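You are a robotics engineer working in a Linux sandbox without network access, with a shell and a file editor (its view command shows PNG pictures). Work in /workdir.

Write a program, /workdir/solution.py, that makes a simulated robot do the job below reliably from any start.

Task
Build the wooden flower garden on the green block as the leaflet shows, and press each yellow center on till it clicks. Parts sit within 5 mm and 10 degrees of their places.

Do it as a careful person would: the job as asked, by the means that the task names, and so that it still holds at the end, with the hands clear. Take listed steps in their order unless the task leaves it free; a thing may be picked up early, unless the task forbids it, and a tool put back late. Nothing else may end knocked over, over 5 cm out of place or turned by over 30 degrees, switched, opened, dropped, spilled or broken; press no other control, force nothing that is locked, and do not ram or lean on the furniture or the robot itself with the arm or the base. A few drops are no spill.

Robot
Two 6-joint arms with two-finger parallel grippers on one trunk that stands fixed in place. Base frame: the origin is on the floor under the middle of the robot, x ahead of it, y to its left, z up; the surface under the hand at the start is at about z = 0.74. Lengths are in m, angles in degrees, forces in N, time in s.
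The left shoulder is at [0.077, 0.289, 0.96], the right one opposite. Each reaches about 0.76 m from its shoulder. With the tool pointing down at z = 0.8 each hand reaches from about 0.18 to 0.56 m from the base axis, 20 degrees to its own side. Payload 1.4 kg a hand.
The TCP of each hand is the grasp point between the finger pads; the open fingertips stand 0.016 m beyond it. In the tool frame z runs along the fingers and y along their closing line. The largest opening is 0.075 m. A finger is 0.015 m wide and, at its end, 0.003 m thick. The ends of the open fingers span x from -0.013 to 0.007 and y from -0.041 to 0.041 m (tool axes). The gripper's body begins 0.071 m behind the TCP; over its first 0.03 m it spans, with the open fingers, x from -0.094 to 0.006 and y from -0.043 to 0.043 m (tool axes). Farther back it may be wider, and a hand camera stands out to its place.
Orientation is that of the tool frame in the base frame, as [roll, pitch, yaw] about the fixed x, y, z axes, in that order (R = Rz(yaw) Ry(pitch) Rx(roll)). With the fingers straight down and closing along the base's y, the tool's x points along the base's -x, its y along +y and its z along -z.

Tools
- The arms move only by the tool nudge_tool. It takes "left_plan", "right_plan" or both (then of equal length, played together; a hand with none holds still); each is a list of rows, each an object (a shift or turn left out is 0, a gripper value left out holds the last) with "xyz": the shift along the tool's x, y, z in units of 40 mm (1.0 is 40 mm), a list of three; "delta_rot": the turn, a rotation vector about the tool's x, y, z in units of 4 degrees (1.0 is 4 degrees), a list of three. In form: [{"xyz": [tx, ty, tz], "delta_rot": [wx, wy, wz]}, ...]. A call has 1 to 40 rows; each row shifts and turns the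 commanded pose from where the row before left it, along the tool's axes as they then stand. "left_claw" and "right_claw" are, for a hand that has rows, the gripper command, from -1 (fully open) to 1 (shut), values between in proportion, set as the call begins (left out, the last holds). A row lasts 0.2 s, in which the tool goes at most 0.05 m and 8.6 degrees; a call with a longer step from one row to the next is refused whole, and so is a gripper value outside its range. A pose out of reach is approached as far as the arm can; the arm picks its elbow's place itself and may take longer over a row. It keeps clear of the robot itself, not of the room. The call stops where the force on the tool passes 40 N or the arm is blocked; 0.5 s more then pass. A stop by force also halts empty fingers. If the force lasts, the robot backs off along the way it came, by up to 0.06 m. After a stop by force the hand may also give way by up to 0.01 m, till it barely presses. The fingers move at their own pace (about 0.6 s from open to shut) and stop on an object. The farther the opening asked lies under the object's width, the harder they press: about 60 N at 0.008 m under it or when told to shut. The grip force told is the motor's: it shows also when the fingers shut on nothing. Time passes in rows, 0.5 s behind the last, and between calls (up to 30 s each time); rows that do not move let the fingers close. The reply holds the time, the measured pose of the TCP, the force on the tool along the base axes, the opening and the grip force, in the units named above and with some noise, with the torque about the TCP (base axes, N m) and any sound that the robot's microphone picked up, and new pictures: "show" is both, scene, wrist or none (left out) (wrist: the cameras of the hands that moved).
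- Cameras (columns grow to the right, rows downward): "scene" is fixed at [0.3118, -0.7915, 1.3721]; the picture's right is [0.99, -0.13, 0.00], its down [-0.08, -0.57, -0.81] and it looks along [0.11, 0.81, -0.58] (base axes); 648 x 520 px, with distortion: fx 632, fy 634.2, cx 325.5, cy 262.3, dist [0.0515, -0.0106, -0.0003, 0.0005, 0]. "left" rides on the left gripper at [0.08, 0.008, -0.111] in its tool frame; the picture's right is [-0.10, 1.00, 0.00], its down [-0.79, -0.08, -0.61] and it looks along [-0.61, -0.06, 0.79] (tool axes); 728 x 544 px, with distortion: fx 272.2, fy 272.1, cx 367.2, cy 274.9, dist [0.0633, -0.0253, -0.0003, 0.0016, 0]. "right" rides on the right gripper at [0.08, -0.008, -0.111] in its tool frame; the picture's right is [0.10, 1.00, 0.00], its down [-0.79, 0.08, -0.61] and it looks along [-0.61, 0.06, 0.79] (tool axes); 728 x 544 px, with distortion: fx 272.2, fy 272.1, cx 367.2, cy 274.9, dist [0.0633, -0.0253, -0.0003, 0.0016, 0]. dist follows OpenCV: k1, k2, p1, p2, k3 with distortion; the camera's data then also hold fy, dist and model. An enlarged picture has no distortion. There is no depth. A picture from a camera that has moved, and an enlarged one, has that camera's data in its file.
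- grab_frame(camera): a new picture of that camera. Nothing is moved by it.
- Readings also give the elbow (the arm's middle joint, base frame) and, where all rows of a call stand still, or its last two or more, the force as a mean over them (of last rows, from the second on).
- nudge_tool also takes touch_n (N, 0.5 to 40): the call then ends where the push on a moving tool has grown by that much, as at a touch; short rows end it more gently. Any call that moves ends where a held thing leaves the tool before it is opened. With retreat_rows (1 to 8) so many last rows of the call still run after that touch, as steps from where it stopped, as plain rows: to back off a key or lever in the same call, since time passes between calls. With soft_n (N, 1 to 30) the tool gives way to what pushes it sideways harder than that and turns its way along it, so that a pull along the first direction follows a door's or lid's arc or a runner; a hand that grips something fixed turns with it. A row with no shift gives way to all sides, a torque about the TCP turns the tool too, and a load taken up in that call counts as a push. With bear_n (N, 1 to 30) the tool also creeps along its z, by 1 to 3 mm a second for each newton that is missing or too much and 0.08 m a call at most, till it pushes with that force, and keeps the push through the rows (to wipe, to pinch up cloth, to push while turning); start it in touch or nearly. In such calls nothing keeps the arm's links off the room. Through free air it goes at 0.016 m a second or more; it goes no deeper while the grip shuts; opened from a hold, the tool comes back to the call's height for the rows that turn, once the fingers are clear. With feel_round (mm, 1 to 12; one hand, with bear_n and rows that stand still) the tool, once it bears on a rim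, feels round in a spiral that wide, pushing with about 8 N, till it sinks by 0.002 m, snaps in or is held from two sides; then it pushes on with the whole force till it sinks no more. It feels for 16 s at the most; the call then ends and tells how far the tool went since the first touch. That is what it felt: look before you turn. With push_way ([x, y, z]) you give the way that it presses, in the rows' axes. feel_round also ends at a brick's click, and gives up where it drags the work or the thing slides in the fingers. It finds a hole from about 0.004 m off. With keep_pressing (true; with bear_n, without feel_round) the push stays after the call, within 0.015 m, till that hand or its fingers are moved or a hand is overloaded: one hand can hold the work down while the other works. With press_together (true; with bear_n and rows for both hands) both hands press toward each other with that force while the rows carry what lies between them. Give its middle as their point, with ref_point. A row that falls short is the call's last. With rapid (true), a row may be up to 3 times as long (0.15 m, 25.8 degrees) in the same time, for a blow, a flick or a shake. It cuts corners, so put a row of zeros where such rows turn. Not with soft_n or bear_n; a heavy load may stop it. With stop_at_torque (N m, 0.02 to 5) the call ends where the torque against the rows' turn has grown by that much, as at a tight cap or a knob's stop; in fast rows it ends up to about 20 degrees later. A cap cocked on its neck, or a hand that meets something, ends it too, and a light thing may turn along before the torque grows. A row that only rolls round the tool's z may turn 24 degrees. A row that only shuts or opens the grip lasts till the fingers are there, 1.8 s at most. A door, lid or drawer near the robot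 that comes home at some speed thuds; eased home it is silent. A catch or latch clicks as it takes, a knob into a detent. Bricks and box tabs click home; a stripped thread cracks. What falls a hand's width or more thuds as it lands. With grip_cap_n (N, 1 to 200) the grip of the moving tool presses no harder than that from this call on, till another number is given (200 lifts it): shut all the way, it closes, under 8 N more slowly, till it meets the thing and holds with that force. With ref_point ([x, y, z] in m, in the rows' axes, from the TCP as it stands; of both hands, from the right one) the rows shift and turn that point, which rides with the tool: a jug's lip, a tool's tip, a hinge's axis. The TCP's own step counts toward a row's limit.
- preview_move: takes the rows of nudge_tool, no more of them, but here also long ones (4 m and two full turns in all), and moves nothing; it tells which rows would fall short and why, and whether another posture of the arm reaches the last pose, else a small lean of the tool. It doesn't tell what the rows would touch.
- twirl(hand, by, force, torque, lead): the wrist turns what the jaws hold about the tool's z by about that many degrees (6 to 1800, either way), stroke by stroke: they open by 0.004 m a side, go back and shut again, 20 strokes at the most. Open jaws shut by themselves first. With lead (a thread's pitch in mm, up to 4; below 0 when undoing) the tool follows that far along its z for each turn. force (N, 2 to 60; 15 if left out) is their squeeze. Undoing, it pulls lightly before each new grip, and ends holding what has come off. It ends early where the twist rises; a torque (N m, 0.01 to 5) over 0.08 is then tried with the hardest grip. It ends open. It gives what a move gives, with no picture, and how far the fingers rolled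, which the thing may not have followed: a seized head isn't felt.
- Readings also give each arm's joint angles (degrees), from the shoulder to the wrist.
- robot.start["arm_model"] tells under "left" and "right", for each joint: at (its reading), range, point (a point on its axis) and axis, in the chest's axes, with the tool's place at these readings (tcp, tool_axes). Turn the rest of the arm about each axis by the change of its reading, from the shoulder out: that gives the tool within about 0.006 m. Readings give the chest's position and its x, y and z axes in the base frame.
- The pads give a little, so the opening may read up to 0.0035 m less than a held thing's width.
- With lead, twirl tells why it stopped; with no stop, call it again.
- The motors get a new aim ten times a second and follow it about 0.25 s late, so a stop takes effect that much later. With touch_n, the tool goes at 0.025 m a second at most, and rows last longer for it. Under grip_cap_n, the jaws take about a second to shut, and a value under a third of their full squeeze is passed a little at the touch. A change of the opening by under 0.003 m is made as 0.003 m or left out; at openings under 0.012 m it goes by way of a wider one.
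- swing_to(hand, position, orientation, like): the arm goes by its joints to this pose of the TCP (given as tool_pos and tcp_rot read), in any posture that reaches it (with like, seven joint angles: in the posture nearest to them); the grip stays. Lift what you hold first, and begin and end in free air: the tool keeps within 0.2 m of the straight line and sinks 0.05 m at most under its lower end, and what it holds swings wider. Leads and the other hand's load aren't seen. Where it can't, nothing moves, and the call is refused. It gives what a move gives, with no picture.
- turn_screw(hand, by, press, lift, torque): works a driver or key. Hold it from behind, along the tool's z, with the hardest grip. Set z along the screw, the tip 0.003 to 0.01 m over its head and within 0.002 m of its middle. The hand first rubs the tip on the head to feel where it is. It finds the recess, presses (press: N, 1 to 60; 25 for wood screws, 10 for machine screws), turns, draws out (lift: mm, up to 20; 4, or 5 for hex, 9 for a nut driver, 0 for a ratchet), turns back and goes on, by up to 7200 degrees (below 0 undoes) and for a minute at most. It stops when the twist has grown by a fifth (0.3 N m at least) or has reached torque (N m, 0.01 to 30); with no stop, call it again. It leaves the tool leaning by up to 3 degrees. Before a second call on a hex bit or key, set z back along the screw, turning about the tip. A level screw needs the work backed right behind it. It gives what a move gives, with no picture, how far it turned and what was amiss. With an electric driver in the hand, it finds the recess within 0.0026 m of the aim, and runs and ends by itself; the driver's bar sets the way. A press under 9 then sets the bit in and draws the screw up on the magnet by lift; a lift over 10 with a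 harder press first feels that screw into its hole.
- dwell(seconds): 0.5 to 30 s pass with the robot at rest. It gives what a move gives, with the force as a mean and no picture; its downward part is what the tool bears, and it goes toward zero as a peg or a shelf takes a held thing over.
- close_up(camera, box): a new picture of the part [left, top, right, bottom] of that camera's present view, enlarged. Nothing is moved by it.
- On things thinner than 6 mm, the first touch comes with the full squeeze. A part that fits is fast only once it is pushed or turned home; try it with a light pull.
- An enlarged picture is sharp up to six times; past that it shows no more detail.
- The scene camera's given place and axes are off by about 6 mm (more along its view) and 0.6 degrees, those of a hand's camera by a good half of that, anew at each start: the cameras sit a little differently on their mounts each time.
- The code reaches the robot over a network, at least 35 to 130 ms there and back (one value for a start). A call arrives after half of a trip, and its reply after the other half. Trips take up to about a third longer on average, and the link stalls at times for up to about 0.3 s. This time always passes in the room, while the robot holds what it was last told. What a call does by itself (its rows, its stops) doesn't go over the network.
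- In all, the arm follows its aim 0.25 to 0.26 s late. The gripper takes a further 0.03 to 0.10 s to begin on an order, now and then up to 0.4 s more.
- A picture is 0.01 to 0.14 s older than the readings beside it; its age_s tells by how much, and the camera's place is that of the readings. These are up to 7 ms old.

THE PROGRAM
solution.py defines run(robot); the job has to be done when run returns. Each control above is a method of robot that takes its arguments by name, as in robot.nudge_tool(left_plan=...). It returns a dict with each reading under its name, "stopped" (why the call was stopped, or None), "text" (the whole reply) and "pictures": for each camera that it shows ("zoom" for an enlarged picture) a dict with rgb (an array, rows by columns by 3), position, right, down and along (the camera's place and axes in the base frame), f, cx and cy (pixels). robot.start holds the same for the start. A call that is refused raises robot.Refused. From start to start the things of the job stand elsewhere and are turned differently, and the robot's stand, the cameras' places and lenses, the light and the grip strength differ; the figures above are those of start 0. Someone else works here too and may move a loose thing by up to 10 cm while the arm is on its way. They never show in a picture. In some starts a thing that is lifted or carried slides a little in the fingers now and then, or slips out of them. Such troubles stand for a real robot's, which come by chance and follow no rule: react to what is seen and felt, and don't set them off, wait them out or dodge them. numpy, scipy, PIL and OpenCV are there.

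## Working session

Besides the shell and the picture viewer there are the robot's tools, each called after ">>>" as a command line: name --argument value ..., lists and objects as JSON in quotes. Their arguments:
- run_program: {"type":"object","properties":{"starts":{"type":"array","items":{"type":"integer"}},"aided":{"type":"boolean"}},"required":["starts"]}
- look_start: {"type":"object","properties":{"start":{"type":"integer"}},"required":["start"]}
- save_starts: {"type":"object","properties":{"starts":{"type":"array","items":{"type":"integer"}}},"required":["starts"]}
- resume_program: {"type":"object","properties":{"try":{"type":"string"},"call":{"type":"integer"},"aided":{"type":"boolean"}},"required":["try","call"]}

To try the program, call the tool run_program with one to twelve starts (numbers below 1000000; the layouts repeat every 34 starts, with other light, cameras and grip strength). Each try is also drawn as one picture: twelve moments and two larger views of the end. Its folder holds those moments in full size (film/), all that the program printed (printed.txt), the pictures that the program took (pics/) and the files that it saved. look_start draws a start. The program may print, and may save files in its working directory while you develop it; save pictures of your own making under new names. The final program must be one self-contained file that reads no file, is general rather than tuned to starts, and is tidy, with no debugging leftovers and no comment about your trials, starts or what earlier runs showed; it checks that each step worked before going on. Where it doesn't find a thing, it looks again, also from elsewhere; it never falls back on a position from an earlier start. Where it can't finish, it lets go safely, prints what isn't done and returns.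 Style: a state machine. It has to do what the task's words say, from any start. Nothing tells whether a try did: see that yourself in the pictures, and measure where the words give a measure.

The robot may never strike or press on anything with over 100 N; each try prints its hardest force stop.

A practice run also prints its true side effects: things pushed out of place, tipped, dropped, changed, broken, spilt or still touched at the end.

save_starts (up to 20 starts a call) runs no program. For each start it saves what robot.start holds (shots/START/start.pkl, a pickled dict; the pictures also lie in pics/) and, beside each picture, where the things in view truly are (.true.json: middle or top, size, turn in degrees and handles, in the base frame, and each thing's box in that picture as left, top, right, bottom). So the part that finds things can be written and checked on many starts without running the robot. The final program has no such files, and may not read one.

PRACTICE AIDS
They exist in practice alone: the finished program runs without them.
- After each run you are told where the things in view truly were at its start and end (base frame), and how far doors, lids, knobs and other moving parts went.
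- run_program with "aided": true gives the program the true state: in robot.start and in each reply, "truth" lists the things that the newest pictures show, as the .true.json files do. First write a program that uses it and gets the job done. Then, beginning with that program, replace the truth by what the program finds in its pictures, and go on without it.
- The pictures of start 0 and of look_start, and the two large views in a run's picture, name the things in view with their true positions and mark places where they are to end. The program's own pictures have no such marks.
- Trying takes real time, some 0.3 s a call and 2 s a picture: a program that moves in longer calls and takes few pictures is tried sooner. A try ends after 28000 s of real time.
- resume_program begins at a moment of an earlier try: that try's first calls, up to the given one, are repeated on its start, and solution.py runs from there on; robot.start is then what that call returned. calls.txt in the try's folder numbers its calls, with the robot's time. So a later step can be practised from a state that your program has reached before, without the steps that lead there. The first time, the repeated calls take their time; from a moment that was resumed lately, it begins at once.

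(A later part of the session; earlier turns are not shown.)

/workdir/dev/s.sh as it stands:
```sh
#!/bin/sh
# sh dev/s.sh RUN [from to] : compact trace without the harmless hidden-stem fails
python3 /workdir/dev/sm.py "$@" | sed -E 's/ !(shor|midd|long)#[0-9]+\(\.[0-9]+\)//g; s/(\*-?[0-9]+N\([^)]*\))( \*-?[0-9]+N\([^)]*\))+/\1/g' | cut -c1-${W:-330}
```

View /workdir/runs/038_start107/film.png

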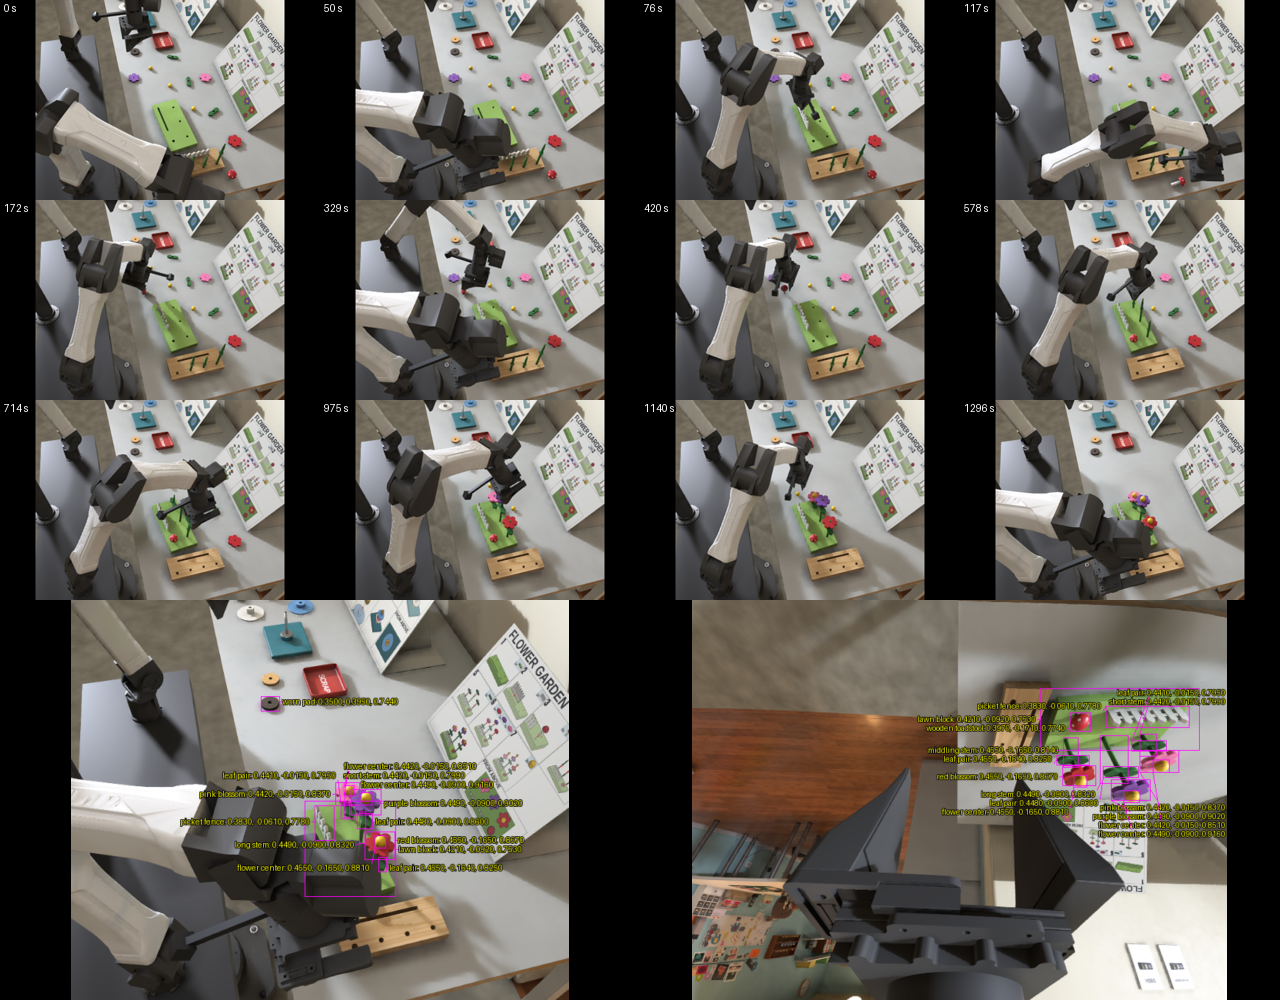

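```bash
cd /workdir && W=400 sh dev/s.sh 038_start107 | head -12; grep -n -E '^(@?[0-9]+ )?' runs/038_start107/trace.txt | sed -n 1,5p; awk 'NR>=40 && NR<=140' runs/038_start107/trace.txt | cut -c1-200; cat dev/tt.py; python3 dev/tt.py 038_start107 toadstool | head -20
```

```text
@10 fence R 15 x15 c1.9: S@21 (2.1,-0.1 t0)>1 {0/0}
@44 toadstool R 15 x-3 c2.9: <@47: thud> !toad#56(.02) <RECOVER @56 the toadstool is no longer there>
@58 toadstool R 90 x-11 c14.5 RELAY: !toad#60(.10) <SET_DOWN @66>
@72 toadstool L -41 x8 c7.1 RELAY: !toad#75(.53)
@75 toadstool L 108 x-10 c10.3 RELAY: !toad#77(.43)
@77 toadstool L -41 x9 c7.3 RELAY: !toad#79(.53)
@79 toadstool L 108 x-10 c10.3 RELAY: !toad#81(.42)
@81 toadstool L -41 x9 c7.3 RELAY: !toad#83(.49)
@83 toadstool L 108 x-10 c10.3 RELAY: !toad#85(.42)
@85 toadstool L -48 x9 c7.9 RELAY: !toad#87(.05) <SET_DOWN @95>
@101 toadstool R 15 x-3 c1.1: S@113 (-0.3,-0.7 t0)>0 {0/0}
1:SURVEY @0 t0
2:    #2 fit lawn f272 sup 1.00 n228 d[-4.9 12.1 -13.6 -3.0 -3.0 -1.8] s[0.29 0.61 0.71 0.27 0.43 0.33]
3:    #2 fit lawn f272 sup 1.00 n152 d[4.8 -12.0 -13.5 3.0 3.0 -1.8] s[0.32 0.66 0.76 0.30 0.45 0.34]
4:    #2 fit lawn f272 sup 1.00 n228 d[-4.9 12.1 -13.6 -3.0 -3.0 -1.8] s[0.29 0.61 0.71 0.27 0.43 0.33]
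5:    #2 fit lawn f272 sup 1.00 n228 d[-0.5 0.4 2.1 -0.1 -0.1 -0.0] s[0.29 0.61 0.71 0.26 0.43 0.33]
    @15 t57 off [479.5 -236.6 804.3] F [0.9 0.0 1.4] op 24.2 sq 0  
    #16 fit fence f272 sup 0.90 n163 d[0.4 -0.3 -0.4 -0.1 -0.1 0.0] s[0.34 0.21 0.24 0.23 0.20 0.12]
    @17 t59 off [479.7 -236.7 804.6] F [1.4 0.8 1.6] op 5.1 sq 54  
    @18 t62 off [199.1 48.7 -2.7] F [1.2 0.3 1.4] op 5.1 sq 54  
    @19 t63 off [198.6 47.1 11.5] F [-0.7 0.6 -1.1] op 5.0 sq 54  
    @20 t65 off [198.8 45.3 35.3] F [-0.1 0.1 -1.5] op 5.0 sq 54  
CARRY @20 t65
SIGHT @21 t70
    #21 fit lawn f272 sup 1.00 n179 d[-1.3 0.3 0.5 0.0 0.4 -0.0] s[0.18 0.10 0.23 0.13 0.10 0.07]
    #22 fit fence f612 sup 0.99 n144 d[0.0 -0.1 0.4 0.0 -0.2 0.0] s[0.06 0.08 0.15 0.11 0.07 0.09]
    #22 fit fence f612 sup 0.99 n144 d[0.0 -0.1 0.4 0.1 -0.2 0.0] s[0.06 0.08 0.15 0.12 0.07 0.09]
    #22 fit lawn f612 sup 1.00 n327 d[0.1 0.1 0.1 -0.0 0.1 0.0] s[0.12 0.06 0.20 0.09 0.09 0.05]
    #21 fit fence f272 sup 0.92 n112 d[0.0 -0.0 -0.0 -0.0 -0.0 -0.0] s[0.08 0.12 0.17 0.13 0.08 0.11]
LINE_UP @22 t70
    @23 t72 off [2.1 1.4 30.5] F [-2.9 -1.8 -0.9] op 5.0 sq 54  
    @24 t73 off [1.6 -0.3 20.6] F [-1.4 -1.3 -0.1] op 5.0 sq 54  
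    @25 t74 off [2.3 -2.1 25.2] F [-0.2 0.5 -1.3] op 5.0 sq 54  
    @26 t76 off [1.9 -0.3 21.3] F [-1.3 -1.0 0.7] op 5.0 sq 53  
    #27 fit lawn f272 sup 1.00 n140 d[-0.4 -0.2 -0.4 -0.1 0.1 -0.0] s[0.18 0.06 0.18 0.12 0.08 0.05]
    #28 fit fence f610 sup 0.99 n143 d[-0.0 -0.1 0.0 -0.1 0.0 -0.0] s[0.06 0.07 0.14 0.10 0.06 0.08]
    #28 fit lawn f610 sup 1.00 n228 d[0.1 0.2 0.2 0.0 0.2 0.0] s[0.12 0.04 0.14 0.11 0.07 0.03]
ENTER @28 t76
    =off [2.1 -0.1 21.5] tilt 0.2
    @29 t77 off [0.4 0.1 30.0] F [1.4 2.0 -1.2] op 5.0 sq 54  
    @30 t79 off [-0.8 0.8 23.5] F [-0.4 0.1 0.4] op 5.0 sq 54  
    @31 t80 off [1.1 -1.4 28.3] F [0.9 -0.4 -1.8] op 5.0 sq 54  
    @32 t81 off [-0.6 0.7 23.1] F [0.1 -0.3 0.1] op 5.0 sq 54  
    @33 t83 off [1.3 0.1 29.3] F [-0.3 0.7 -1.1] op 5.0 sq 54  
    @34 t84 off [-1.0 0.5 22.4] F [-1.0 -1.6 1.2] op 5.0 sq 54  
    @35 t85 off [-0.1 0.7 29.8] F [0.1 -0.5 -1.3] op 5.0 sq 54  
    @36 t87 off [0.6 -1.0 22.1] F [-0.4 -0.8 1.8] op 5.0 sq 54  
    @37 t88 off [0.7 -1.2 30.6] F [-0.6 0.6 -1.7] op 5.0 sq 54  
    @38 t89 off [-0.3 -0.5 20.6] F [0.4 -1.0 0.5] op 5.0 sq 54  
    @39 t91 off [-0.7 0.1 11.7] F [-0.8 0.2 0.1] op 5.0 sq 54  
    @40 t92 off [-0.2 0.0 5.8] F [0.3 0.3 0.2] op 5.0 sq 54  
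    @41 t94 off [0.1 0.6 1.2] F [-0.3 0.7 5.5] op 5.0 sq 54  
RELEASE @41 t94
    @42 t95 off [1.6 -1.5 -1.9] F [0.4 0.5 0.2] op 15.0 sq 0  
    @43 t97 off [390.2 -36.1 850.1] F [-0.5 -0.3 -0.5] op 15.0 sq 0  
CHECK @43 t97
    #43 fit lawn f272 sup 1.00 n131 d[0.2 0.8 -0.2 0.1 0.0 -0.1] s[0.17 0.06 0.22 0.11 0.09 0.06]
    #43 fit fence f272 sup 0.97 n168 d[0.0 0.3 0.2 -0.2 0.2 0.0] s[0.22 0.25 0.21 0.34 0.16 0.14]
    #43 fit fence f272 sup 0.97 n166 d[-0.0 0.2 0.2 0.2 0.1 0.0] s[0.21 0.25 0.21 0.34 0.16 0.14]
    #44 fit fence f546 sup 0.99 n151 d[-0.0 -0.1 0.1 0.2 0.1 -0.0] s[0.20 0.23 0.20 0.26 0.14 0.10]
    =chk fene:0/0
CHOOSE @44 t97
     #####P##########
APPROACH @44 t97 toadstool right lean 15 x-3 cost 2.9
    #45 FAIL lawn f272 sup 0.00 n0 d[0.0 0.0 0.0 0.0 0.0 0.0] s[0.90 1.09 0.80 0.20 0.17 0.17]
    #45 fit toadstool f272 sup 0.95 n39 d[-0.0 0.4 -0.3 0.1 0.1 0.2] s[0.34 0.19 0.47 0.20 0.21 4.91]
    #46 fit toadstool f1646 sup 0.85 n223 d[-0.1 -0.1 0.1 0.1 0.1 -6.6] s[0.18 0.08 0.27 0.08 0.10 1.26]
GRIP @46 t104
    @47 t107 off [576.5 -337.1 826.0] F [2.4 1.0 -0.2] op 49.9 sq 0  heard: thud
    @48 t109 off [574.2 -339.2 833.0] F [1.5 0.0 -0.6] op 49.9 sq 0  
    @49 t110 off [576.0 -338.2 829.3] F [-1.0 0.5 1.4] op 49.9 sq 0  
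    @50 t111 off [573.9 -337.5 832.3] F [1.3 -0.2 0.0] op 49.9 sq 0  
    @51 t113 off [579.1 -335.8 829.4] F [-0.5 0.1 0.6] op 49.9 sq 0  
    @52 t114 off [573.7 -338.2 832.0] F [-0.4 1.0 0.0] op 49.9 sq 0  
    @53 t115 off [575.9 -335.7 824.7] F [-1.8 0.0 0.0] op 49.9 sq 0  
    @54 t117 off [575.8 -334.1 788.4] F [1.7 -0.5 1.3] op 49.9 sq 0  
    @55 t119 off [575.0 -335.3 783.9] F [-1.2 1.2 -0.3] op 49.9 sq 0  
    #56 FAIL toadstool f272 sup 0.02 n1 d[-0.0 -0.0 -0.0 -0.0 0.0 -0.0] s[0.81 0.90 0.68 0.18 0.20 1.27]
    #56 FAIL toadstool f272 sup 0.02 n1 d[-0.0 -0.0 -0.0 -0.0 0.0 -0.0] s[0.81 0.90 0.68 0.18 0.20 1.27]
RECOVER @56 t119 the toadstool is no longer there
    #58 FAIL lawn f272 sup 0.00 n0 d[0.0 -0.0 0.0 -0.0 0.0 0.0] s[0.80 0.97 0.72 0.18 0.16 0.17]
    #58 FAIL toadstool f272 sup 0.13 n5 d[0.7 -1.0 2.3 0.1 -0.0 -0.0] s[5.63 15.54 5.39 23.34 7.96 10.59]
    #58 FAIL toadstool f272 sup 0.38 n15 d[1.2 -5.1 3.4 -4.6 -0.5 1.3] s[5.40 3.17 0.69 5.71 7.55 8.41]
    #58 FAIL toadstool f272 sup 0.52 n24 d[3.0 -27.9 12.4 -43.3 -0.8 12.1] s[3.13 0.39 0.32 0.89 4.33 8.19]
    #58 fit toadstool f272 sup 0.78 n52 d[3.5 -16.6 6.4 -26.4 -0.7 11.1] s[1.63 0.41 0.17 0.46 1.68 6.14]
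    #58 fit toadstool f272 sup 0.75 n50 d[2.5 5.7 3.0 7.9 -1.4 0.8] s[1.68 0.39 0.20 0.43 1.74 5.99]
    #58 FAIL toadstool f272 sup 0.40 n18 d[5.4 -3.8 3.1 -10.2 -9.1 2.6] s[3.16 2.31 1.62 3.61 4.88 8.11]
    #58 FAIL toadstool f272 sup 0.39 n18 d[1.5 -10.2 6.1 -19.4 0.7 5.2] s[3.11 1.62 2.68 3.72 4.60 8.34]
    #58 FAIL toadstool f272 sup 0.24 n10 d[1.6 -9.9 5.6 -15.3 0.6 4.3] s[5.10 2.86 3.41 5.04 6.94 8.44]
    #58 FAIL toadstool f272 sup 0.32 n14 d[0.9 1.1 4.5 1.6 0.8 -0.4] s[3.73 1.97 3.84 3.25 4.86 8.33]
    #58 FAIL toadstool f272 sup 0.45 n19 d[1.0 6.9 3.7 11.0 1.5 -2.9] s[3.80 2.50 2.70 3.55 4.77 7.98]
    #58 fit toadstool f272 sup 0.75 n49 d[13.1 0.6 5.0 -0.1 -20.7 0.4] s[1.39 0.34 0.19 0.41 1.44 5.39]
    #58 FAIL toadstool f272 sup 0.36 n15 d[-0.2 4.4 2.0 2.6 -0.1 0.2] s[5.24 2.66 2.16 4.89 7.69 7.99]
    #58 FAIL toadstool f272 sup 0.36 n17 d[-0.4 -8.6 1.1 -14.7 0.7 -1.3] s[4.27 2.52 1.55 5.46 6.95 7.97]
    #58 FAIL toadstool f272 sup 0.24 n9 d[0.9 6.6 -5.3 17.2 -0.6 1.3] s[5.28 3.54 1.85 5.06 7.23 8.02]
    #58 FAIL toadstool f272 sup 0.18 n7 d[1.0 3.2 -11.7 0.7 -0.0 0.1] s[5.58 8.09 3.62 14.72 7.99 8.10]
    #58 FAIL toadstool f272 sup 0.36 n16 d[-0.2 10.9 4.8 17.3 0.0 1.2] s[4.42 1.91 2.35 3.71 5.34 8.00]
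    #58 FAIL toadstool f272 sup 0.11 n4 d[0.3 9.1 -4.0 1.7 0.1 0.1] s[5.45 10.33 3.01 16.16 7.93 8.12]
    #58 FAIL toadstool f272 sup 0.34 n14 d[-0.3 -18.9 8.6 -22.0 -1.2 -2.1] s[5.01 2.71 2.12 4.81 7.41 8.04]
    #58 FAIL toadstool f272 sup 0.42 n17 d[-0.7 2.2 4.3 9.2 1.0 0.6] s[4.78 2.41 2.23 4.51 6.72 7.92]
    #58 fit toadstool f272 sup 0.71 n45 d[12.2 -22.4 12.0 -34.9 -21.3 -1.8] s[1.62 0.29 0.19 0.38 1.76 6.28]
    #58 FAIL toadstool f272 sup 0.52 n25 d[3.7 -7.6 -0.4 -11.8 -10.3 -6.9] s[3.12 0.78 2.15 1.01 2.68 7.88]
    #58 FAIL toadstool f272 sup 0.55 n26 d[0.6 3.6 -0.0 3.2 -4.5 1.9] s[2.22 1.11 1.77 0.88 2.11 8.25]
    #58 FAIL toadstool f272 sup 0.38 n17 d[-2.2 5.3 3.6 8.7 2.4 4.9] s[3.83 2.70 2.70 2.81 4.02 9.06]
    #58 FAIL toadstool f272 sup 0.38 n16 d[-1.0 1.0 2.8 1.3 -0.5 0.9] s[3.76 2.13 0.74 2.88 4.86 9.26]
    #58 FAIL toadstool f272 sup 0.23 n9 d[-0.3 0.1 0.5 4.1 -0.1 2.3] s[6.11 3.59 2.51 7.81 7.94 10.25]
    #58 FAIL toadstool f272 sup 0.27 n10 d[6.2 8.9 -9.4 17.4 0.7 9.9] s[5.45 2.62 1.01 4.43 6.31 9.63]
    #58 FAIL toadstool f272 sup 0.33 n14 d[0.5 11.5 -1.0 16.3 0.2 9.1] s[4.45 1.59 1.05 2.61 6.14 9.15]
    #58 FAIL toadstool f272 sup 0.24 n9 d[-0.2 15.8 -0.4 17.0 1.6 9.4] s[5.83 4.37 1.44 5.38 6.03 9.73]
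    #58 FAIL toadstool f272 sup 0.36 n15 d[-0.8 -3.5 1.6 -5.5 -0.7 -3.2] s[3.92 2.54 3.41 4.60 6.13 9.37]
    #58 FAIL toadstool f272 sup 0.46 n19 d[-9.7 -16.4 11.9 -32.6 12.0 -18.2] s[1.85 1.13 3.18 1.68 2.56 8.41]
    #58 FAIL toadstool f272 sup 0.41 n19 d[-0.4 -4.5 -0.3 -6.2 0.6 -7.2] s[1.60 3.08 3.62 2.28 2.56 13.51]
    #58 FAIL toadstool f272 sup 0.32 n14 d[-0.4 5.2 0.8 6.5 -0.6 8.4] s[2.36 3.32 3.64 3.74 3.11 14.92]
    #58 FAIL toadstool f272 sup 0.27 n11 d[-2.4 0.1 1.6 1.6 3.3 1.9] s[4.13 3.73 3.42 5.09 5.69 15.55]
    #58 FAIL toadstool f272 sup 0.23 n9 d[-0.6 2.4 0.5 5.0 -0.0 5.6] s[5.60 2.18 3.11 4.13 7.53 14.77]
    #58 FAIL toadstool f272 sup 0.27 n11 d[-0.8 7.9 1.3 13.3 0.1 15.0] s[5.75 1.56 2.94 3.58 7.83 14.67]
    #58 FAIL toadstool f272 sup 0.46 n21 d[0.2 10.4 -0.2 13.5 3.0 17.4] s[3.49 1.44 1.32 1.59 3.09 13.26]
# true path of a thing: tt.py RUN name
import pickle,sys
L=pickle.load(open(f'/workdir/runs/{sys.argv[1]}/log.pkl','rb')); prev=None
for n,e in enumerate(L):
    for t in e.get('truth') or []:
        if sys.argv[2] in t['name']:
            k=(t['centre'],t['yaw'],t['tilt'])
            if k!=prev and n<int((sys.argv+[9999])[3]): print(n,e.get('time'),k,'hand',e.get('right_tool_pos'))
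            prev=k
    if 'thud' in e.get('text',''): print(n,'thud')
0 0.0 ([0.558, -0.352, 0.766], -116.0, 0) hand [0.2669, -0.4608, 0.9602]
47 107.4 ([0.532, -0.361, 0.762], -82.0, 118) hand [0.5573, -0.3518, 0.8231]
47 thud
48 108.6 ([0.507, -0.36, 0.752], -99.0, 73) hand [0.5549, -0.3537, 0.8302]
64 152.2 ([0.507, -0.359, 0.752], -99.0, 73) hand [0.5143, -0.3584, 0.7621]
65 154.0 ([0.507, -0.359, 0.797], -98.0, 73) hand [0.5156, -0.3578, 0.8076]
66 161.6 ([0.352, 0.104, 0.782], 45.0, 71) hand [0.3474, 0.1021, 0.7981]
68 165.1 ([0.355, 0.102, 0.78], 46.0, 72) hand [0.3497, 0.1011, 0.7962]
69 166.5 ([0.352, 0.105, 0.773], 47.0, 73) hand [0.3457, 0.1033, 0.7886]
70 168.3 ([0.35, 0.104, 0.752], 46.0, 73) hand [0.3442, 0.1034, 0.7679]
71 169.9 ([0.351, 0.105, 0.752], 48.0, 73) hand [0.3433, 0.1024, 0.765]
94 384.3 ([0.352, 0.104, 0.796], 48.0, 73) hand [0.2529, -0.3779, 1.0415]
95 390.1 ([0.338, 0.111, 0.798], 107.0, 1) hand [0.2529, -0.3779, 1.0415]
97 393.5 ([0.335, 0.115, 0.792], 108.0, 0) hand [0.2529, -0.3779, 1.0415]
98 394.9 ([0.34, 0.112, 0.785], 108.0, 1) hand [0.2528, -0.3779, 1.0415]
99 396.7 ([0.34, 0.11, 0.766], 107.0, 1) hand [0.2528, -0.3779, 1.0415]
100 398.3 ([0.341, 0.109, 0.766], 107.0, 0) hand [0.2528, -0.3779, 1.0415]
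112 424.0 ([0.341, 0.108, 0.809], 107.0, 1) hand [0.3466, 0.0977, 0.8351]
113 428.9 ([0.411, -0.173, 0.805], 39.0, 0) hand [0.408, -0.1784, 0.8238]
115 430.7 ([0.397, -0.175, 0.804], 39.0, 0) hand [0.3933, -0.1792, 0.8226]
```

```bash
cd /workdir && cat src/h_plan.py
```

```text
# --------------------------------------------------------------------------
# Planning: grips, ways through the air, and spots to set a part down between
# --------------------------------------------------------------------------

PAD, HOVER, ARM_RADIUS = 10 * MM, 45 * MM, 55 * MM
LEANS = np.array([-34, -26, -17, -8, 0, 8, 15, 22, 29, 35, 41, 48, 54]) * DEG
STEEP_LEANS = np.array([-127, -108, -90, -72, -56, -48, -41, 63, 72, 90, 108, 142]) * DEG
PRESS_FORCE = 30
RELAY_COST = 4.0

Way = collections.namedtuple('Way', 'cost hand grip T')
Haul = collections.namedtuple('Haul', 'cost part hand grip spot')


class Grip:
    """The tool's pose T in a part's frame, for a part that lies at a pose of its own."""

    def __init__(self, hold, lean, shape, lying):
        pads, heading, width, cost = hold
        turn, tilt = tool_turn(heading * DEG, lean), np.copysign(tilt_of(lying), lean)
        tilt *= abs(tilt) > 45 * DEG
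        height = (np.array(pads) - shape.points / MM) @ lying[2, :3]
        dip = 6 * np.cos(lean - tilt) + 5.5 * abs(np.sin(lean - tilt))  # of the fingertips' corner, in mm
        rise = dip - min(6, height.max() - 2) if tilt else dip - 6
        self.T = pose((pads - rise * tool_turn(heading * DEG, tilt)[:, 2]) * MM - turn[:, 2] * PAD, turn)
        self.width, self.lean = width * MM, lean
        self.wide, self.slack = (min((width + more) * MM, FULL_OPENING) for more in (18 if cost < NEVER else 9, 9))


def equal_poses(thing, T):
    count = thing.kind.symmetry
    return [T @ pose(turn=rot_z(2 * np.pi * k / count)) for k in range(count)]


def nearest_equal(thing, T, wish):
    return min(equal_poses(thing, T), key=lambda same: norm(same - wish))


class Space:
    """The room a hand has among some things, given as clouds of points.

    The leaflet leans back somewhere behind the parts and is not measured, so
    reaching past the far edge of the ground that they cover counts as a risk.
    """

    def __init__(self, clouds, ground):
        self.points = np.vstack([TRUNK, *clouds])
        self.tall = self.points[self.points[:, 2] > TABLE + 0.06]
        self.lanes = np.arange(-0.8, 0.8, 0.02)
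        aside = np.maximum(np.abs(self.lanes[:, None] - ground[:, 1]) - 0.06, 0)
        self.edge = (ground[:, 0] - 0.3 * aside).max(1)

    def gap(self, shape, T, floor=0.0):
        return shape.gap(apply(inv(T), self.points[self.points[:, 2] > floor + 3 * MM] if floor else self.points))

    def arm_gap(self, hand, q):
        """How far the forearm and the wrist stay from the things."""
        joints, gaps = arm_chain(q, hand.side)[0], []
        for start, link in zip(joints[1:3], np.diff(joints[1:], axis=0)):
            shares = np.clip((self.tall - start) @ link / (link @ link), 0, 1)
            gaps.append(norm(self.tall - start - np.outer(shares, link), axis=1).min() - ARM_RADIUS)
        return min(gaps)

    def overreach(self, shape, T):
        x, y, z = apply(T, shape.corners).T
        return max((x - np.interp(y, self.lanes, self.edge) - 0.35 * (z - TABLE)).max(), 0)

    def cost(self, hand, T, opening, rise, force=0, floor=TABLE):
        """How awkward it is to come straight down to T from that far above, and to press there."""
        shape, error = finger_shape(round(opening / MM), True), hand.told @ inv(hand.world())
        heights = apply(T, shape.corners)[:, 2] - floor
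        if heights.min() < 0.5 * MM:
            return NEVER
        if leeway(inverse(error @ T, hand.side)) < 0:
            return NEVER
        postures = [hand.posture(shifted(T, up * UP), 1) for up in (0, rise)]
        room = min(map(leeway, postures))
        if room < 3 * DEG:
            return NEVER
        strain = 0
        if force:  # the command has to lead the hand; if by too much, the arm counts as blocked
            postures += [postures[0] + push_torques(postures[0], hand.side, 2 * PAD * UP, -force * UP) / STIFFNESS]
            room = min(room, leeway(postures[-1]) + 6 * DEG)
            lead = pose_twist(inv(forward(postures[0], hand.side)) @ forward(postures[-1], hand.side))
            strain = (max(norm(lead[3:]) - 22 * DEG, 0) / (4 * DEG)) ** 2
        gap = min(body_gap(shape, forward(q, hand.side)) for q in postures)
        if gap < 2 * MM or room < 3 * DEG:
            return NEVER
        gap = min(gap, heights[shape.corners[:, 2] < 0].min(), self.arm_gap(hand, postures[0]),
                  *(self.gap(shape, shifted(T, up * UP), floor) for up in np.linspace(0, 1.5 * rise, 4)))
        if gap < 2 * MM:
            return NEVER
        twisted = (postures[0][4] - np.pi / 2) ** 2 + 0.2 * postures[0][5] ** 2
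        wary = sum(3 * np.exp(-norm((mishap - T) * [5, 5, 5, 25]) ** 2 / 4) for mishap in hand.mishaps)
        blind = 6 * (self.gap(SIGHTLINE, shifted(T, (rise - 0.02) * UP)) < 0)
        return (6 * np.exp(-room / (9 * DEG)) + 8 * np.exp(-gap / (5 * MM)) + twisted + wary + blind + strain
                + (self.overreach(shape, T) / (20 * MM)) ** 2)

    def best(self, hand, part, T, grip, step=None):
        """The handiest way among a part's poses that look the same as T: on the table, or at a step's goal."""
        floor = TABLE if part.packed or part.placed else apply(T, part.shape.points)[:, 2].min()
        how = (grip.slack, step.depth + 0.02, step.force) if step else (grip.wide, HOVER, 0, floor)

        def cost(same):
            if not part.placed:
                return self.cost(hand, same @ grip.T, *how)
            turned = (same @ at_mm(yaw=part.spin * share) @ grip.T for share in (0.5, 1))
            return self.cost(hand, same @ grip.T, *how) + sum(self.cost(hand, at, grip.slack, HOVER) for at in turned)

        return min((Way(cost(same), hand, grip, same) for same in equal_poses(part, T)), key=COST)

    def route(self, hand, goal, opening, berth):
        """Postures that lead to the goal posture, giving all things a berth if the two ends allow it; or None."""
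        error, fingers, load = inv(hand.told) @ hand.world(), finger_shape(round(opening / MM), True), hand.load
        bodies = [(fingers, error)] + ([(load.shape, error @ load.local)] if load else [])

        def room(q):
            T = forward(q, hand.side)
            gap = min(min(self.gap(shape, T @ at), apply(T @ at, shape.corners)[:, 2].min() - TABLE)
                      for shape, at in bodies)
            gap = min(gap, self.arm_gap(hand, q) + 0.008, body_gap(fingers, T) + 0.008)
            return gap, self.overreach(fingers, T @ error)

        def leg(a, b, ends):
            start, end = forward(a, hand.side), forward(b, hand.side)
            length = norm(start[:3, 3] - end[:3, 3]) + 0.12 * np.abs(a - b).max()
            risk = 0.0
            for q in np.linspace(a, b, int(length / 0.012) + 3)[1:]:
                gap, over = room(q)
                place = forward(q, hand.side)[:3, 3]
                least = min(berth, *(near - 0.002 + 0.1 * norm(place - at) for at, near, _ in ends))
                if gap < least:
                    return NEVER
                risk = max(risk, 8 * (0.03 - gap) * (least == berth), 8 * (over - max(far for *_, far in ends)))
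            return length + risk

        def stations(q):
            T = forward(q, hand.side)
            inward = unit((shoulder(hand.side) - T[:3, 3]) * [1, 1, 0])
            shifts = [up * UP + back * inward for up in (0.04, 0.09, 0.14, 0.19, 0.25, 0.31) for back in (0, 0.06, 0.14)
                      if back < up] + [[0.04, 0, up] for up in (0.04, 0.09, 0.14, 0.19) if T[0, 3] < 0.3]
            raised, level = [], pose(T[:3, 3], tool_turn(np.arctan2(-T[0, 1], T[1, 1]), 10 * DEG))
            for shift in shifts:
                options = (inverse(shifted(start, shift), hand.side) for start in (T, level))
                raised += [station for station in options if leeway(station) > 2 * DEG][:1]
            return [q] + raised

        ends = [(forward(q, hand.side)[:3, 3], *room(q)) for q in (hand.q, goal)]
        outs, ins = ([(leg(station, q, ends) if station is not q else 0, station) for station in stations(q)]
                     for q in (hand.q, goal))
        best, path = NEVER, None
        for (out, a), (back, b) in sorted(itertools.product(outs, ins), key=lambda pair: pair[0][0] + pair[1][0]):
            if out + back + 0.12 * np.abs(a - b).max() < best:
                cost = out + back + leg(a, b, ends)
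                if cost < best:
                    best, path = cost, [a] * (a is not hand.q) + [b] * (b is not goal) + [goal]
        return path


class Step:
    """One part of the leaflet: its kind, what it goes onto, where (mm), and how deep (mm).

    Once a part is on, the verdict on how it sits is 'good', 'askew', or None until it has been seen.
    """

    def __init__(self, name, base, place, depth):
        self.name, self.base, self.seat, self.depth = name, base, at_mm(*place), depth * MM
        self.gates = [(self.depth, 2 if base.name == 'lawn' else 1)]  # heights where it may stick, and tries at each
        self.gates += [(42 * MM, 6)] * (name == 'leaf')  # the shoulder below the stem's thin tip
        self.force = PRESS_FORCE * (name == 'center')
        self.gentle = base.name != 'lawn' and name != 'leaf'  # a miss shakes what is on the stem
        self.part, self.verdict, self.twist = None, None, 0.0
        self.hauls = self.fixes = self.searches = self.looks = self.doubts = 0

    def goal(self):
        return self.base.world() @ self.seat

    def play(self):
        """The covariance of where the part may lie once it is on."""
        if self.base.name == 'lawn':
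            return spread([0.3, 0.3, 0.1], [1.5, 0.2, 0.2] if self.name == 'fence' else [2, 2, 0])
        return spread([0.3, 0.3, 0.2], [1, 1, 0 if self.name == 'center' else 12])


def leaflet(things):
    named = {thing.name: thing for thing in things}
    lawn, stems = named['lawn'], [(named[size + ' stem'], STEM_HEIGHTS[size]) for size in ('short', 'middling', 'long')]
    return [Step('fence', lawn, (*FENCE_SLOT, -HOLE_DEPTH), HOLE_DEPTH),
            Step('toadstool', lawn, (*TOADSTOOL_HOLE, -HOLE_DEPTH), HOLE_DEPTH),
            *(Step(size + ' stem', lawn, (*STEM_HOLES[size], -HOLE_DEPTH), HOLE_DEPTH)
              for size in ('long', 'middling', 'short')),
            *(Step('leaf', stem, (0, 0, height - 60), 60) for stem, height in stems),
            *(Step(colour + ' blossom', stem, (0, 0, height - 18), 18)
              for colour, (stem, height) in zip(('pink', 'red', 'purple'), stems)),
            *(Step('center', stem, (0, 0, height - 9), 9) for stem, height in stems)]


def room_for(part, things, done=(), onto=None):
    """The space among all things but the part, as it is now or as it will be when some steps are done.

    What is on the stem that the part is on or goes onto is no hindrance.
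    Until the holder is found, its stems may be anywhere.
    """
    found = [thing for thing in things if thing.found and not isinstance(thing.parent, Hand)]
    ground = np.vstack([[0.42, 0, TABLE], *(apply(thing.world(), thing.shape.corners) for thing in found)])
    onto = part.parent if part and part.placed else onto
    below = [thing for thing in found if onto not in (None, things[0]) and thing.parent is onto]
    clouds = [thing.cloud() for thing in things
              if thing not in (part, *below) and not isinstance(thing.parent, Hand) and not (done and thing.packed)]
    goals = {things[0].name: things[0].world()}
    for step in done:
        goals[step.name] = goals[step.base.name] @ step.seat
        if step.base is not onto:
            clouds.append(apply(goals[step.name], KINDS[step.name].shape.cloud))
    if not things[1].found and any(thing.packed for thing in things):
        clouds.append(SEARCH_GRID[::8, ::8].reshape(-1, 3) + (TABLE + 0.18) * UP)
    return Space(clouds, ground)


def ways(space, hands, part, T, step=None):
    """For every hand and grip, the best way to come down on a part at T, or to put it on at a step's goal."""
    leans = LEANS if part.upright else np.r_[LEANS, STEEP_LEANS]
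    holds = [hold for hold in part.kind.holds if hold.cost < NEVER or not part.upright]
    for hand, hold, lean in itertools.product(hands, holds, leans):
        way = space.best(hand, part, T, Grip(hold, lean, part.shape, part.world()), step)
        poor_view = ((lean - 8 * DEG) / (20 * DEG)) ** 2 + 6 * (not -20 * DEG < lean < 45 * DEG)
        poor_view += 10 * ('stem' in part.name and lean < -30 * DEG)  # its foot would be out of sight
        yield way._replace(cost=way.cost + (poor_view + hold.cost) * bool(step))


def spots(part, things, rest):
    """Poses for a part to rest at on the table, clear of the things but amid them, the most central and roomy first."""
    found = [thing for thing in things if thing.found]
    hull = ConvexHull(np.vstack([apply(thing.world(), thing.shape.corners)[:, :2] for thing in found]))
    others = cKDTree(np.vstack([thing.cloud()[:, :2] for thing in things if thing is not part]))
    grid = SEARCH_GRID[::10, :440:10].reshape(-1, 3)[:, :2]
    inside = -(grid @ hull.equations[:, :2].T + hull.equations[:, 2]).max(1)
    room = others.query(grid)[0] - min(part.shape.radius, 0.035)
    cost = norm(grid - [0.36, -0.04], axis=1) - 3 * np.minimum(room, 0.045) - 3 * np.minimum(inside, 0.02)
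    places = [grid[k] for k in np.argsort(cost) if room[k] > 0.015 and inside[k] > 0][:14]
    for place, yaw in itertools.product(places, np.arange(0, 360 / rest.symmetry, 22.5) * DEG):
        T = pose([*place, 0], rot_z(yaw)) @ rest.T
        if others.query(apply(T, part.shape.cloud)[:, :2])[0].min() > 0.015:
            yield T


def suits(T, part, way):
    """Whether a grip keeps the hand off the table when the part lies at T."""
    corners = apply(way.grip.T, finger_shape(round(way.grip.wide / MM), True).corners)
    return way.cost < NEVER and any(apply(same, corners)[:, 2].min() > TABLE for same in equal_poses(part, T))


def settled(T):
    """Where a part comes to rest that is set down at T: from a moderate tilt it rocks upright."""
    return pose([*T[:2, 3], TABLE], rot_z(yaw_of(T))) if 15 * DEG < tilt_of(T) < 30 * DEG else T


def relay(part, picks, places, now, later, things, limit):
    """The cheapest haul under a limit to a spot, by one of the picks now and then by one of the places' grips.

    A fallen part may need further relays; then any free spot will do, and the more upright it lies there the better.
    """
    best, picks, places = Haul(limit, part, None, None, None), sorted(picks, key=COST), sorted(places, key=COST)
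    for rest in part.kind.rests[:1] if part.upright else part.rests:
        firsts = [way for way in picks if suits(rest.T, part, way)][:3]
        seconds = [way for way in places if suits(settled(rest.T), part, way)][:3]
        further = 10 + tilt_of(rest.T) / (4 * DEG) if tilt_of(rest.T) < tilt_of(part.world()) - 15 * DEG else 60
        further = further if part.fallen else NEVER
        least = min([further, *map(COST, seconds)])
        for T in spots(part, things, rest):
            if not firsts or best.cost < firsts[0].cost + least + RELAY_COST + 0.5:
                break
            first = min((way._replace(cost=way.cost + now.best(way.hand, part, T, way.grip).cost) for way in firsts),
                        key=COST)
            if first.cost + least + RELAY_COST < best.cost:
                second = min([further] + [way.cost + later.best(way.hand, part, settled(T), way.grip).cost
                                          for way in seconds])
                best = min(best, Haul(first.cost + second + RELAY_COST, part, first.hand, first.grip, T), key=COST)
    return best if best.hand else None


def plan(step, part, hands, things):
    """The cheapest haul: straight to the part's place, or to a spot where it can be gripped anew."""
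    space = room_for(part, things)
    picks = list(ways(space, hands, part, part.handy()))
    places = list(ways(room_for(part, things, onto=step.base), hands, part, step.goal(), step))
    best = min((Haul(pick.cost + place.cost, part, pick.hand, pick.grip, None) for pick, place in zip(picks, places)),
               key=COST)
    return relay(part, picks, places, space, space, things, best.cost) or best


def plan_straightening(part, hands, things):
    """The cheapest grip by which to turn a part that is on."""
    way = min(ways(room_for(part, things), hands, part, part.world()), key=COST)
    return Haul(way.cost, part, way.hand, way.grip, None)


def plan_ahead(steps, part, hands, things):
    """A haul that gets a part out from behind the flowers before they stand, if that pays."""
    last = max(number for number, step in enumerate(steps) if step.name == part.name)
    now, later = room_for(part, things), room_for(part, things, steps[:last])
    picks, hemmed = (list(ways(space, hands, part, part.world())) for space in (now, later))
    if min(hemmed, key=COST).cost < min(picks, key=COST).cost + 2.5:
        return None
    stem = next(step for step in steps if step.name == steps[last].base.name)
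    there = room_for(part, things, steps[:last], steps[last].base)
    places = ways(there, hands, part, stem.goal() @ steps[last].seat, steps[last])
    return relay(part, picks, places, now, later, things, NEVER)


def clear_share(eye, points, colour, others):
    """The share of some points of a colour that an eye can make out among other solids."""
    hidden = np.zeros(len(points), bool)
    for shape, T in others:
        hidden |= shape.hides(apply(inv(T), eye), apply(inv(T), points), 2 * MM, colour)
    return 1 - hidden.mean()


def in_view(hand, T, thing):
    """The share of a thing that the camera can make out from a pose of the tool."""
    marks = apply(thing.world(), thing.shape.core(thing.kind.colour))
    return clear_share(apply(T, hand.camera.local[:3, 3]), marks, thing.kind.colour, solids(hand.things, thing))


def sight_poses(hand, step, T):
    """Tool poses above and beside T, best first, that show both the held part's foot and the mouth that it is at."""
    part, space = hand.load, room_for(hand.load, hand.things)
    others = solids(hand.things, part, step.base)
    around = box((-4, 4), (-4, 4), (-3, 3)) * MM
    mouth = apply(step.goal(), around + step.depth * UP)
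    axes = np.array([np.cross(T[:3, 1], UP), T[:3, 1], UP])
    poses = []
    for offset in np.array(list(itertools.product((0, 14, 28), (0, -16, 16), (14, 28)))) * MM:
        tool = shifted(T, offset @ axes)
        eye, held = apply(tool, hand.camera.local[:3, 3]), tool @ part.local
        clear = 2 * clear_share(eye, mouth, step.base.kind.colour, others + [(part.shape, held), (hand.shape, tool)])
        clear += clear_share(eye, apply(held, around), part.kind.colour, solids(hand.things, part))
        cost = min(space.cost(hand, tool, hand.opening, 0), NEVER) / 2 - 8 * clear + norm(offset) / (15 * MM)
        if cost < NEVER / 4 and space.gap(part.shape, held) > 6 * MM:
            poses.append((cost, tool))
    return [tool for _, tool in sorted(poses, key=COST)]


def vantages(hands, thing, things):
    """Hands and tool poses, best first, from which the camera looks at a thing from near by."""
    space, middle = room_for(None, things), apply(thing.world(), thing.shape.middle)
    poses = []
    for hand, heading, up, (back, lean) in itertools.product(hands, np.arange(-80, 81, 40) * DEG, (0.06, 0.1, 0.15),
                                                             ((0.3, 12), (-0.3, -12), (0.9, 12), (0.8, 28))):
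        T = pose(middle + up * UP + rot_z(heading) @ [-back * up, 0, 0], tool_turn(heading, lean * DEG))
        cost = space.cost(hand, T, FULL_OPENING, 0.02)
        if cost < NEVER and space.gap(hand.shape, T) > 0.015:
            far = up * np.hypot(1, back) / 0.05 + 2 * (lean < 0)
            poses.append((cost / 2 - 6 * in_view(hand, T, thing) + far + hand.parked, hand, T))
    return [(hand, T) for _, hand, T in sorted(poses, key=COST)]
```

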